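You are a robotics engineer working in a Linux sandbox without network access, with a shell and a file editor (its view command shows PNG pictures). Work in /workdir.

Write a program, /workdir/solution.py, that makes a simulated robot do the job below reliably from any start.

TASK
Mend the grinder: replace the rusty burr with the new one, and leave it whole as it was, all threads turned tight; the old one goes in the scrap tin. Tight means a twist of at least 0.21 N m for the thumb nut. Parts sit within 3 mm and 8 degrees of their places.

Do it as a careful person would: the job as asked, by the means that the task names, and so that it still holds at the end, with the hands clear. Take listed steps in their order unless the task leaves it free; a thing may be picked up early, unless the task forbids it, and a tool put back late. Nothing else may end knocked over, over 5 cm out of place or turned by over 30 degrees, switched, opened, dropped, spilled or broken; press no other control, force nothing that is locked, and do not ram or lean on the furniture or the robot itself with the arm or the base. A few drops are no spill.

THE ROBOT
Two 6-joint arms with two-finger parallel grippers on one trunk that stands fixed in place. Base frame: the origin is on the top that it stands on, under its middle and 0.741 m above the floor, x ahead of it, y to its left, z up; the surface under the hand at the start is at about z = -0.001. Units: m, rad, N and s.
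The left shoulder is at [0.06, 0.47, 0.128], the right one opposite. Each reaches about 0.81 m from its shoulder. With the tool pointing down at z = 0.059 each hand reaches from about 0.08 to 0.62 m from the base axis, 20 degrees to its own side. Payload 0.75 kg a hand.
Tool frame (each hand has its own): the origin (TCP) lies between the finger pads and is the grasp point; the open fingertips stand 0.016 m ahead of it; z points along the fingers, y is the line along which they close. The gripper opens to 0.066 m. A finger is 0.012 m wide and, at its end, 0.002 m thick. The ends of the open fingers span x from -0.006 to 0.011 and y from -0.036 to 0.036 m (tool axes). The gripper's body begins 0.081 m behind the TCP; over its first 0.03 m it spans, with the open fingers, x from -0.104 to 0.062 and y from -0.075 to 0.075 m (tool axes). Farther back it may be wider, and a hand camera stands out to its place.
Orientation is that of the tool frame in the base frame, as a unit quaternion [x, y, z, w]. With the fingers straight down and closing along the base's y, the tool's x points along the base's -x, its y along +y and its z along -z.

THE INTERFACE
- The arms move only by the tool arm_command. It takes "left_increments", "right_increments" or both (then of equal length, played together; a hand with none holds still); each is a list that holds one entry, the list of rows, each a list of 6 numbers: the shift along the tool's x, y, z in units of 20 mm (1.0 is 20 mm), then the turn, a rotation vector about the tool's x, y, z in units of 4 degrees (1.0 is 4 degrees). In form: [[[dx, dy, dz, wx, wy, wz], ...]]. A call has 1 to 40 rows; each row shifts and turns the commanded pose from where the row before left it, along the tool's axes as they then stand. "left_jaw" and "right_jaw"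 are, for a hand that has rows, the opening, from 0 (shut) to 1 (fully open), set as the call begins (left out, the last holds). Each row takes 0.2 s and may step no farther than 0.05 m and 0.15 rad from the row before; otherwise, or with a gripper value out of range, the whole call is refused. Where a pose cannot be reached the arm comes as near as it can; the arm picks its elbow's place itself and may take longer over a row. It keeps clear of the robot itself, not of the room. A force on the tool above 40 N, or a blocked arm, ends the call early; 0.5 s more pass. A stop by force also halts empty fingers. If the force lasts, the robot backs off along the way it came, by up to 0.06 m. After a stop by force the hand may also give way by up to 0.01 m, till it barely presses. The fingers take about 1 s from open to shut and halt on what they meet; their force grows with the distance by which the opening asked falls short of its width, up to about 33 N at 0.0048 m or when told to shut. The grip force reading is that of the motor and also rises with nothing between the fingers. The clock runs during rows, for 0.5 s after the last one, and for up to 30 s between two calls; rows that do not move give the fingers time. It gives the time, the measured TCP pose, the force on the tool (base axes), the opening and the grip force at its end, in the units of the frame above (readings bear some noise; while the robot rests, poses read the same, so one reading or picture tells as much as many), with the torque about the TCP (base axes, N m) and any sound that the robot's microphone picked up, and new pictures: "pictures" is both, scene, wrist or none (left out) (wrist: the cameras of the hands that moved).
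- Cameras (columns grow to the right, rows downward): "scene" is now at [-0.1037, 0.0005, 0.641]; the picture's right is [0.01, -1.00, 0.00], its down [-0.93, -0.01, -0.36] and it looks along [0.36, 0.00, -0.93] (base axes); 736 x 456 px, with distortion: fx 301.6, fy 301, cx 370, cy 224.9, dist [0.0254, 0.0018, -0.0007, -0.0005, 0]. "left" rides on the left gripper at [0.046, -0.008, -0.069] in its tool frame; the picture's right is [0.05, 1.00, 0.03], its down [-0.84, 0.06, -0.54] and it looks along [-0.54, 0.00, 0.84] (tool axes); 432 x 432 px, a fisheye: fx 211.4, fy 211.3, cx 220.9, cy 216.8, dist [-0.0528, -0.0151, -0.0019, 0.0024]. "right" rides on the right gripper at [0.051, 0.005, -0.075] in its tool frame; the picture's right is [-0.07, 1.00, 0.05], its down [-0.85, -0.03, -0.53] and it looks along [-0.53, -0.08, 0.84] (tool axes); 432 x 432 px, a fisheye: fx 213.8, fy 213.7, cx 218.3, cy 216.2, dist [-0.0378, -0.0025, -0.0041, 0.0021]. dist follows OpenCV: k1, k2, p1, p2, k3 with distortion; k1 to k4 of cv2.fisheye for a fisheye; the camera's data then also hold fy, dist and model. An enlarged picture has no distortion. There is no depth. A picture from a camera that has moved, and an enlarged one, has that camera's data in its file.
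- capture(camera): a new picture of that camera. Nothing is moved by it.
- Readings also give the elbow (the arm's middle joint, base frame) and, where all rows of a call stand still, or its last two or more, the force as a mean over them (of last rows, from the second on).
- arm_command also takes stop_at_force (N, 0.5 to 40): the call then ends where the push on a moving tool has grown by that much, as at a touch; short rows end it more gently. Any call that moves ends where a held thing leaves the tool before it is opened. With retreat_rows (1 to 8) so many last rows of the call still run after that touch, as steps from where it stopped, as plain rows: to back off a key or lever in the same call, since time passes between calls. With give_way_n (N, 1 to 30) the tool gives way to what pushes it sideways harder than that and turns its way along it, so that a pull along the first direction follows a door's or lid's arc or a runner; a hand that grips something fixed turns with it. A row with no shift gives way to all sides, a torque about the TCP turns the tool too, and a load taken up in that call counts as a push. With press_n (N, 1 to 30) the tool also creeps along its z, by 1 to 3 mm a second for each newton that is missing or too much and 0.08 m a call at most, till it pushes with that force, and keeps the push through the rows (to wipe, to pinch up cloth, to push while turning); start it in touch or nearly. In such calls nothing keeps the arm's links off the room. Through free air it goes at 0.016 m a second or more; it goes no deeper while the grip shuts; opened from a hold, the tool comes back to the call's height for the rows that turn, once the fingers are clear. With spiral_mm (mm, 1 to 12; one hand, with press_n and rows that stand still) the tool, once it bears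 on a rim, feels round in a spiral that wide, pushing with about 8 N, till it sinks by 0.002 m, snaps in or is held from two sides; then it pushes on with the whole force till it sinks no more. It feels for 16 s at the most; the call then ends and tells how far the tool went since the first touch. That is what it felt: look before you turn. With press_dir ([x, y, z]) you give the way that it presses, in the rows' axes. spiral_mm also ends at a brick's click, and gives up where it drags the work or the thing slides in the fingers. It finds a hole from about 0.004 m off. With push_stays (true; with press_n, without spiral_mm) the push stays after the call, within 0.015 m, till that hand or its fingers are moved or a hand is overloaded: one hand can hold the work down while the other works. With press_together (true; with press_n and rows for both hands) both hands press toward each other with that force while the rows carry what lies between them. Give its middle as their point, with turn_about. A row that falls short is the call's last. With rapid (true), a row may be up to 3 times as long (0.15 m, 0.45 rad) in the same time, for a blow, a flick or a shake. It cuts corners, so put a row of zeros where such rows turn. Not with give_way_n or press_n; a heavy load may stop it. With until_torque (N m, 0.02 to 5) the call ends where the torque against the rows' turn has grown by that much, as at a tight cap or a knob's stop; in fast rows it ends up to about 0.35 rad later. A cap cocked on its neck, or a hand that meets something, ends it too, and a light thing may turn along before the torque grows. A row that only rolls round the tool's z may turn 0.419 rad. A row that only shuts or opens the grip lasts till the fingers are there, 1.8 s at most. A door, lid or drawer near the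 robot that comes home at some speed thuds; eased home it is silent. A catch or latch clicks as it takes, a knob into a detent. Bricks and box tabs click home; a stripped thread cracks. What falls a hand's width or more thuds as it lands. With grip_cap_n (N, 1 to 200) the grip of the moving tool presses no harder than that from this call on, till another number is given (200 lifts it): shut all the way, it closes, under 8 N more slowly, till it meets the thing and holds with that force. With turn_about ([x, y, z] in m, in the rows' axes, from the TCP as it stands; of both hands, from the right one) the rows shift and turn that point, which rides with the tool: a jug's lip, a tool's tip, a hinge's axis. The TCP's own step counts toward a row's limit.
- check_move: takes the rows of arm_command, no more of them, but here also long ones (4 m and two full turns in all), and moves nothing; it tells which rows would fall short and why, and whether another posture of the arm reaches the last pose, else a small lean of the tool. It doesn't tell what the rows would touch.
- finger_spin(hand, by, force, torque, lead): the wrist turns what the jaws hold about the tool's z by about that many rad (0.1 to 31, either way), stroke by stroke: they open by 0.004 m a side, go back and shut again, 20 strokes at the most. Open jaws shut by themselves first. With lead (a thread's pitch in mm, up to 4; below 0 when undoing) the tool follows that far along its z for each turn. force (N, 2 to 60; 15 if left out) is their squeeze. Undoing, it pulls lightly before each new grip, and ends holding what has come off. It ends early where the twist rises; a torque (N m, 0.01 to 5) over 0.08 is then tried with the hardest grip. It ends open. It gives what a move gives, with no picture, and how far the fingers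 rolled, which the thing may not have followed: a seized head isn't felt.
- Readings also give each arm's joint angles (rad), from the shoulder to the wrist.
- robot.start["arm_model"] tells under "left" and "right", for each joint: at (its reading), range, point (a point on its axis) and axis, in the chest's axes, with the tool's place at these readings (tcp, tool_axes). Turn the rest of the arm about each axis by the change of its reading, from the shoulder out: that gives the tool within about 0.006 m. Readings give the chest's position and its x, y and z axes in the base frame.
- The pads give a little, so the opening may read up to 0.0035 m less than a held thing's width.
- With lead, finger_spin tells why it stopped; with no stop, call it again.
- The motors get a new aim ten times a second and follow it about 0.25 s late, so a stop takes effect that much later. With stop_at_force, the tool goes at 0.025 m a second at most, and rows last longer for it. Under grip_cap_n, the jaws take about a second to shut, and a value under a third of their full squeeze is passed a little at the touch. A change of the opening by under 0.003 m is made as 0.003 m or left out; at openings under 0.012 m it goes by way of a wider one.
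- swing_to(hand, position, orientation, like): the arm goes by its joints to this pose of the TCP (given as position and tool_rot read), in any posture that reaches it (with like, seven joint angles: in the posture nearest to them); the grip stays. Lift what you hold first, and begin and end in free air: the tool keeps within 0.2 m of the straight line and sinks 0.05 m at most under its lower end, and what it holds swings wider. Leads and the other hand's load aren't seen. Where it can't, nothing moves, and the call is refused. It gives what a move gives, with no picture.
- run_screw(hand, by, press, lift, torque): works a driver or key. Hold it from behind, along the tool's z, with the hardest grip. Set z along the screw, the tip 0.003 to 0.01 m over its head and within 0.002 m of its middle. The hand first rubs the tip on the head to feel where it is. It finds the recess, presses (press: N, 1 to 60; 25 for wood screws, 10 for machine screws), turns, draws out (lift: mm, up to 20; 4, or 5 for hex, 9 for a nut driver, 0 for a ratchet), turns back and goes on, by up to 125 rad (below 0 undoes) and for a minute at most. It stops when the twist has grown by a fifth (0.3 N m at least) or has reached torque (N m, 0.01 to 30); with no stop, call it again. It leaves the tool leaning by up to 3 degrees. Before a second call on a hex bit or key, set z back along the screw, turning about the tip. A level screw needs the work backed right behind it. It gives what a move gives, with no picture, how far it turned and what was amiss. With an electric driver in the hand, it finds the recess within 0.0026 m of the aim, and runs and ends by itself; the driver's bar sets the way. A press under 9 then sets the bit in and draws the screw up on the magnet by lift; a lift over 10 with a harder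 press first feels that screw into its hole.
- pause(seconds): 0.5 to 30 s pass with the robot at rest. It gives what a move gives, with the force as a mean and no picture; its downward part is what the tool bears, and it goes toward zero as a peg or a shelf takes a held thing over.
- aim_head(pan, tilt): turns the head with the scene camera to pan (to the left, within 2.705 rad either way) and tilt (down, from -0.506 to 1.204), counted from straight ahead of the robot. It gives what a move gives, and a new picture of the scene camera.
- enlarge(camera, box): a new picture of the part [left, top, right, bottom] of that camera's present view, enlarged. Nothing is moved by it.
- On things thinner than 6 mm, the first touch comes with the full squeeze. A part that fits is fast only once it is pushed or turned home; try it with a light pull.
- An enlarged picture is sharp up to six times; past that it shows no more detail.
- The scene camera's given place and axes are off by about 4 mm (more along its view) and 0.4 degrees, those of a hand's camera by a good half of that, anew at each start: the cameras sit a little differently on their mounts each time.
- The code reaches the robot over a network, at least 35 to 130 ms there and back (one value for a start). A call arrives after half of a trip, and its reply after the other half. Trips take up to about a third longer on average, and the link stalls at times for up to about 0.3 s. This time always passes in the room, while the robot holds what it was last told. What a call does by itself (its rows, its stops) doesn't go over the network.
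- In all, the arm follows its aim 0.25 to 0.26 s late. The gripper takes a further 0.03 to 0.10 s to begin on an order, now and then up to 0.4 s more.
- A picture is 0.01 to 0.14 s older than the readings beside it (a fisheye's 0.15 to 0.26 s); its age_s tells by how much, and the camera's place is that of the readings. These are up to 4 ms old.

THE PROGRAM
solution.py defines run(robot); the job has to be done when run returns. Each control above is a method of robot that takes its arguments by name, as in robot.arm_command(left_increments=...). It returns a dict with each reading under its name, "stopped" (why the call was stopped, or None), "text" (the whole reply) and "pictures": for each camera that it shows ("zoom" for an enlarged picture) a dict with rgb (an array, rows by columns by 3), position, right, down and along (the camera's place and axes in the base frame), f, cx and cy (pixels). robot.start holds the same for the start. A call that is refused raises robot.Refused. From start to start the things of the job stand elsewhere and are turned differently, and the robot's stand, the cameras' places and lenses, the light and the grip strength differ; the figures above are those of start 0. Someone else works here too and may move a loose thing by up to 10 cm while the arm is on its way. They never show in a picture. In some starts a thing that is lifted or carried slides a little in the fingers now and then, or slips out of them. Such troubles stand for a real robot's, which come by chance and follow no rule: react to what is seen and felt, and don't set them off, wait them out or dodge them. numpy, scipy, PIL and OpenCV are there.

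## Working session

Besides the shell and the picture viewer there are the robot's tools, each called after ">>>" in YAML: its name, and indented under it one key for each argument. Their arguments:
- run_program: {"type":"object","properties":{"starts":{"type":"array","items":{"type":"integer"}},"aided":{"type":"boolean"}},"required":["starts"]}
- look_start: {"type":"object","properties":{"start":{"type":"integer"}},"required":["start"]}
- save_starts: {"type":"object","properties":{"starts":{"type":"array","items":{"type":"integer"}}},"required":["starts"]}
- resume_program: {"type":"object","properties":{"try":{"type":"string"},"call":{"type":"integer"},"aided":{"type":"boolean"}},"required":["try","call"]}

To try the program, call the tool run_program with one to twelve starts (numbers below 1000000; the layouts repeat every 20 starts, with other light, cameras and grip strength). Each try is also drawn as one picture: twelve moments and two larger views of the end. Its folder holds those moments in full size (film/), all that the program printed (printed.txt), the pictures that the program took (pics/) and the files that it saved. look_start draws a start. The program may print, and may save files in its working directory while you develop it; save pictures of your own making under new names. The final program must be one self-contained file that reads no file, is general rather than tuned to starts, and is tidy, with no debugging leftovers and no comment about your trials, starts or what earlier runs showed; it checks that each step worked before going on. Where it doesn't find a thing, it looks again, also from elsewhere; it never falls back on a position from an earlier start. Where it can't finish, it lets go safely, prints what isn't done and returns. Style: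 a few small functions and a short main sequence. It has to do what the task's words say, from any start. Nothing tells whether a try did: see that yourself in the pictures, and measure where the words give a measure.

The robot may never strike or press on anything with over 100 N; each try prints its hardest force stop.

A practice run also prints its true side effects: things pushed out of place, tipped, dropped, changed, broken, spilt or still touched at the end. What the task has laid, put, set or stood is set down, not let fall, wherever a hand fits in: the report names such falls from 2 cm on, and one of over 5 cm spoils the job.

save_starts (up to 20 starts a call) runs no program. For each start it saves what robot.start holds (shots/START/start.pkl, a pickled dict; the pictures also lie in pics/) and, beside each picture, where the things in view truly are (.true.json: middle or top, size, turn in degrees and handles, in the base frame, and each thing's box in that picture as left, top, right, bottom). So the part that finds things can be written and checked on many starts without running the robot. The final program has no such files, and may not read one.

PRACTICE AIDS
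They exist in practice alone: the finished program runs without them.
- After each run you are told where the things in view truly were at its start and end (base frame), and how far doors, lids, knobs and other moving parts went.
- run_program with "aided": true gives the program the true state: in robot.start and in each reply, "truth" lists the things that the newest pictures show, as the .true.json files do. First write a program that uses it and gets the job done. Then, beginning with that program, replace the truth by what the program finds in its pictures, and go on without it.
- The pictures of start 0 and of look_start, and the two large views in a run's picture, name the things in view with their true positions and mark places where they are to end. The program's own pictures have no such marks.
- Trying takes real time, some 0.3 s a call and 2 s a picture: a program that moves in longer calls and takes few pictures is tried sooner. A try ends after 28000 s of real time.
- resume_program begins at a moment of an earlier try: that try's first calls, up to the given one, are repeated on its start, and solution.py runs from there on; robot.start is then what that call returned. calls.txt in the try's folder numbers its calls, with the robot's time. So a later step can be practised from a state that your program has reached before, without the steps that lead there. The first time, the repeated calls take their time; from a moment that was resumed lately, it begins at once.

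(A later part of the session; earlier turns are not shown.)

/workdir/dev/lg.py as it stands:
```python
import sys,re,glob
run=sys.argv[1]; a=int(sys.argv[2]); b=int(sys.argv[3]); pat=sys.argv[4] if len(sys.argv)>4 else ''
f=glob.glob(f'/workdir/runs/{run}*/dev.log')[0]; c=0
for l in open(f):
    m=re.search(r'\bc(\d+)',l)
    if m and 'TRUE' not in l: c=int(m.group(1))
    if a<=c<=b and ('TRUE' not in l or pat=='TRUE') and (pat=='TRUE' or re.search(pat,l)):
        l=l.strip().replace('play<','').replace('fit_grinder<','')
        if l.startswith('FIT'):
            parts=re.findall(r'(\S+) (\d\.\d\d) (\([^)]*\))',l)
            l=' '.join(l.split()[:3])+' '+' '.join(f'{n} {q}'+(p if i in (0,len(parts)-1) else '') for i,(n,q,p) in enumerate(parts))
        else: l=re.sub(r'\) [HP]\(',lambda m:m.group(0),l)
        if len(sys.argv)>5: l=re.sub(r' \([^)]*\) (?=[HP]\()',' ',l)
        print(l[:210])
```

>>> run_program:
  starts: [16,7,13,0]
  aided: true

```text
start 16: the program ran to its end; ended at 735 s after 422 calls; force stops 0; side effects: none; picture: runs/016_start16/film.png
truly, at the start (base frame, m): new burr middle [0.335, -0.169, 0.018], turned -132.0 degrees; brass hopper middle [0.379, -0.031, 0.11], turned -92.0 degrees; grinder handle middle [0.378, -0.066, 0.165], turned -92.0 degrees; thumb nut middle [0.379, -0.031, 0.172], turned -160.0 degrees; rusty burr middle [0.379, -0.031, 0.093], turned -92.0 degrees; scrap tin top [0.291, 0.19, 0.0], turned -92.0 degrees; scrap tin middle [0.291, 0.19, 0.01], turned -92.0 degrees
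truly, at the end (base frame, m): new burr middle [0.335, -0.169, 0.018], turned -132.0 degrees; brass hopper middle [0.379, -0.031, 0.11], turned -92.0 degrees; grinder handle middle [0.431, -0.252, 0.01], turned -108.0 degrees; thumb nut middle [0.237, -0.148, 0.005], turned 76.0 degrees; rusty burr middle [0.379, -0.031, 0.093], turned -92.0 degrees; scrap tin top [0.291, 0.19, 0.0], turned -92.0 degrees; scrap tin middle [0.291, 0.19, 0.01], turned -92.0 degrees
[c123] the thumb nut does not come off
[c203] the right arm does not get through
[c228] the thumb nut slipped out of the fingers
[c326] the right arm does not get through
[c351] the crank slipped out of the fingers
[c385] the crank is no longer where it was
[c422] the crank is no longer where it was
real 821s cpu 220s

start 7: the program ran to its end; ended at 811 s after 592 calls; force stops 0; side effects: none; picture: runs/016_start7/film.png
truly, at the start (base frame, m): new burr middle [0.223, -0.089, 0.013], turned -138.0 degrees; brass hopper middle [0.331, -0.108, 0.105], turned -86.0 degrees; grinder handle middle [0.333, -0.142, 0.16], turned -86.0 degrees; thumb nut middle [0.331, -0.108, 0.166], turned 179.0 degrees; rusty burr middle [0.331, -0.108, 0.088], turned -86.0 degrees; scrap tin top [0.234, 0.152, -0.005], turned -93.0 degrees; leaflet middle [0.544, -0.388, 0.123], turned -98.0 degrees
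truly, at the end (base frame, m): new burr middle [0.33, -0.107, 0.088], turned -85.0 degrees; brass hopper middle [0.33, -0.108, 0.105], turned -85.0 degrees; grinder handle middle [0.332, -0.141, 0.162], turned -88.0 degrees; thumb nut middle [0.331, -0.108, 0.164], turned -82.0 degrees; rusty burr middle [0.234, 0.169, 0.017], turned -118.0 degrees; scrap tin top [0.234, 0.152, -0.005], turned -93.0 degrees; leaflet middle [0.544, -0.388, 0.123], turned -98.0 degrees
real 850s cpu 47s

start 13: the program ran to its end; ended at 618 s after 472 calls; force stops 1, the hardest at 40 N; side effects: none; picture: runs/016_start13/film.png
truly, at the start (base frame, m): new burr middle [0.036, -0.104, 0.021], turned 175.0 degrees; brass hopper middle [0.214, 0.006, 0.113], turned -92.0 degrees; grinder handle middle [0.213, -0.028, 0.17], turned -92.0 degrees; thumb nut middle [0.214, 0.006, 0.172], turned -92.0 degrees; rusty burr middle [0.214, 0.006, 0.096], turned -92.0 degrees; scrap tin top [0.232, 0.164, 0.003], turned -122.0 degrees; scrap tin middle [0.232, 0.164, 0.013], turned -122.0 degrees; leaflet middle [0.537, -0.196, 0.131], turned -94.0 degrees
truly, at the end (base frame, m): new burr middle [0.214, 0.006, 0.096], turned 88.0 degrees; brass hopper middle [0.294, -0.301, 0.038], turned -122.0 degrees; grinder handle middle [0.132, -0.208, 0.017], turned -39.0 degrees; thumb nut middle [0.253, -0.171, 0.007], turned -142.0 degrees; rusty burr middle [0.234, 0.16, 0.025], turned -61.0 degrees; scrap tin top [0.232, 0.164, 0.003], turned -122.0 degrees; scrap tin middle [0.232, 0.164, 0.013], turned -122.0 degrees; leaflet middle [0.537, -0.196, 0.131], turned -94.0 degrees
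[c349] the new burr does not go down to its seat
[c403] the right arm does not get through
[c404] the right arm does not get through
[c472] the right arm does not get through
real 648s cpu 40s

start 0: the program ran to its end; ended at 924 s after 683 calls; force stops 0; side effects: none; picture: runs/016_start0/film.png
truly, at the start (base frame, m): new burr middle [0.245, -0.106, 0.021], turned -53.0 degrees; brass hopper middle [0.181, 0.019, 0.113], turned -87.0 degrees; grinder handle middle [0.183, -0.014, 0.169], turned -87.0 degrees; thumb nut middle [0.181, 0.019, 0.173], turned 83.0 degrees; rusty burr middle [0.181, 0.019, 0.096], turned -87.0 degrees; scrap tin top [0.112, 0.29, 0.003], turned -56.0 degrees; scrap tin middle [0.112, 0.29, 0.013], turned -56.0 degrees; leaflet middle [0.478, -0.184, 0.132], turned -101.0 degrees
truly, at the end (base frame, m): new burr middle [0.181, 0.02, 0.096], turned 2.0 degrees; brass hopper middle [0.182, 0.02, 0.113], turned -89.0 degrees; grinder handle middle [0.182, -0.014, 0.17], turned -89.0 degrees; thumb nut middle [0.181, 0.019, 0.173], turned 56.0 degrees; rusty burr middle [0.11, 0.287, 0.025], turned -99.0 degrees; scrap tin top [0.112, 0.29, 0.003], turned -56.0 degrees; scrap tin middle [0.112, 0.29, 0.013], turned -56.0 degrees; leaflet middle [0.478, -0.184, 0.132], turned -101.0 degrees
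[c341] the right arm does not get through
real 964s cpu 51s
```

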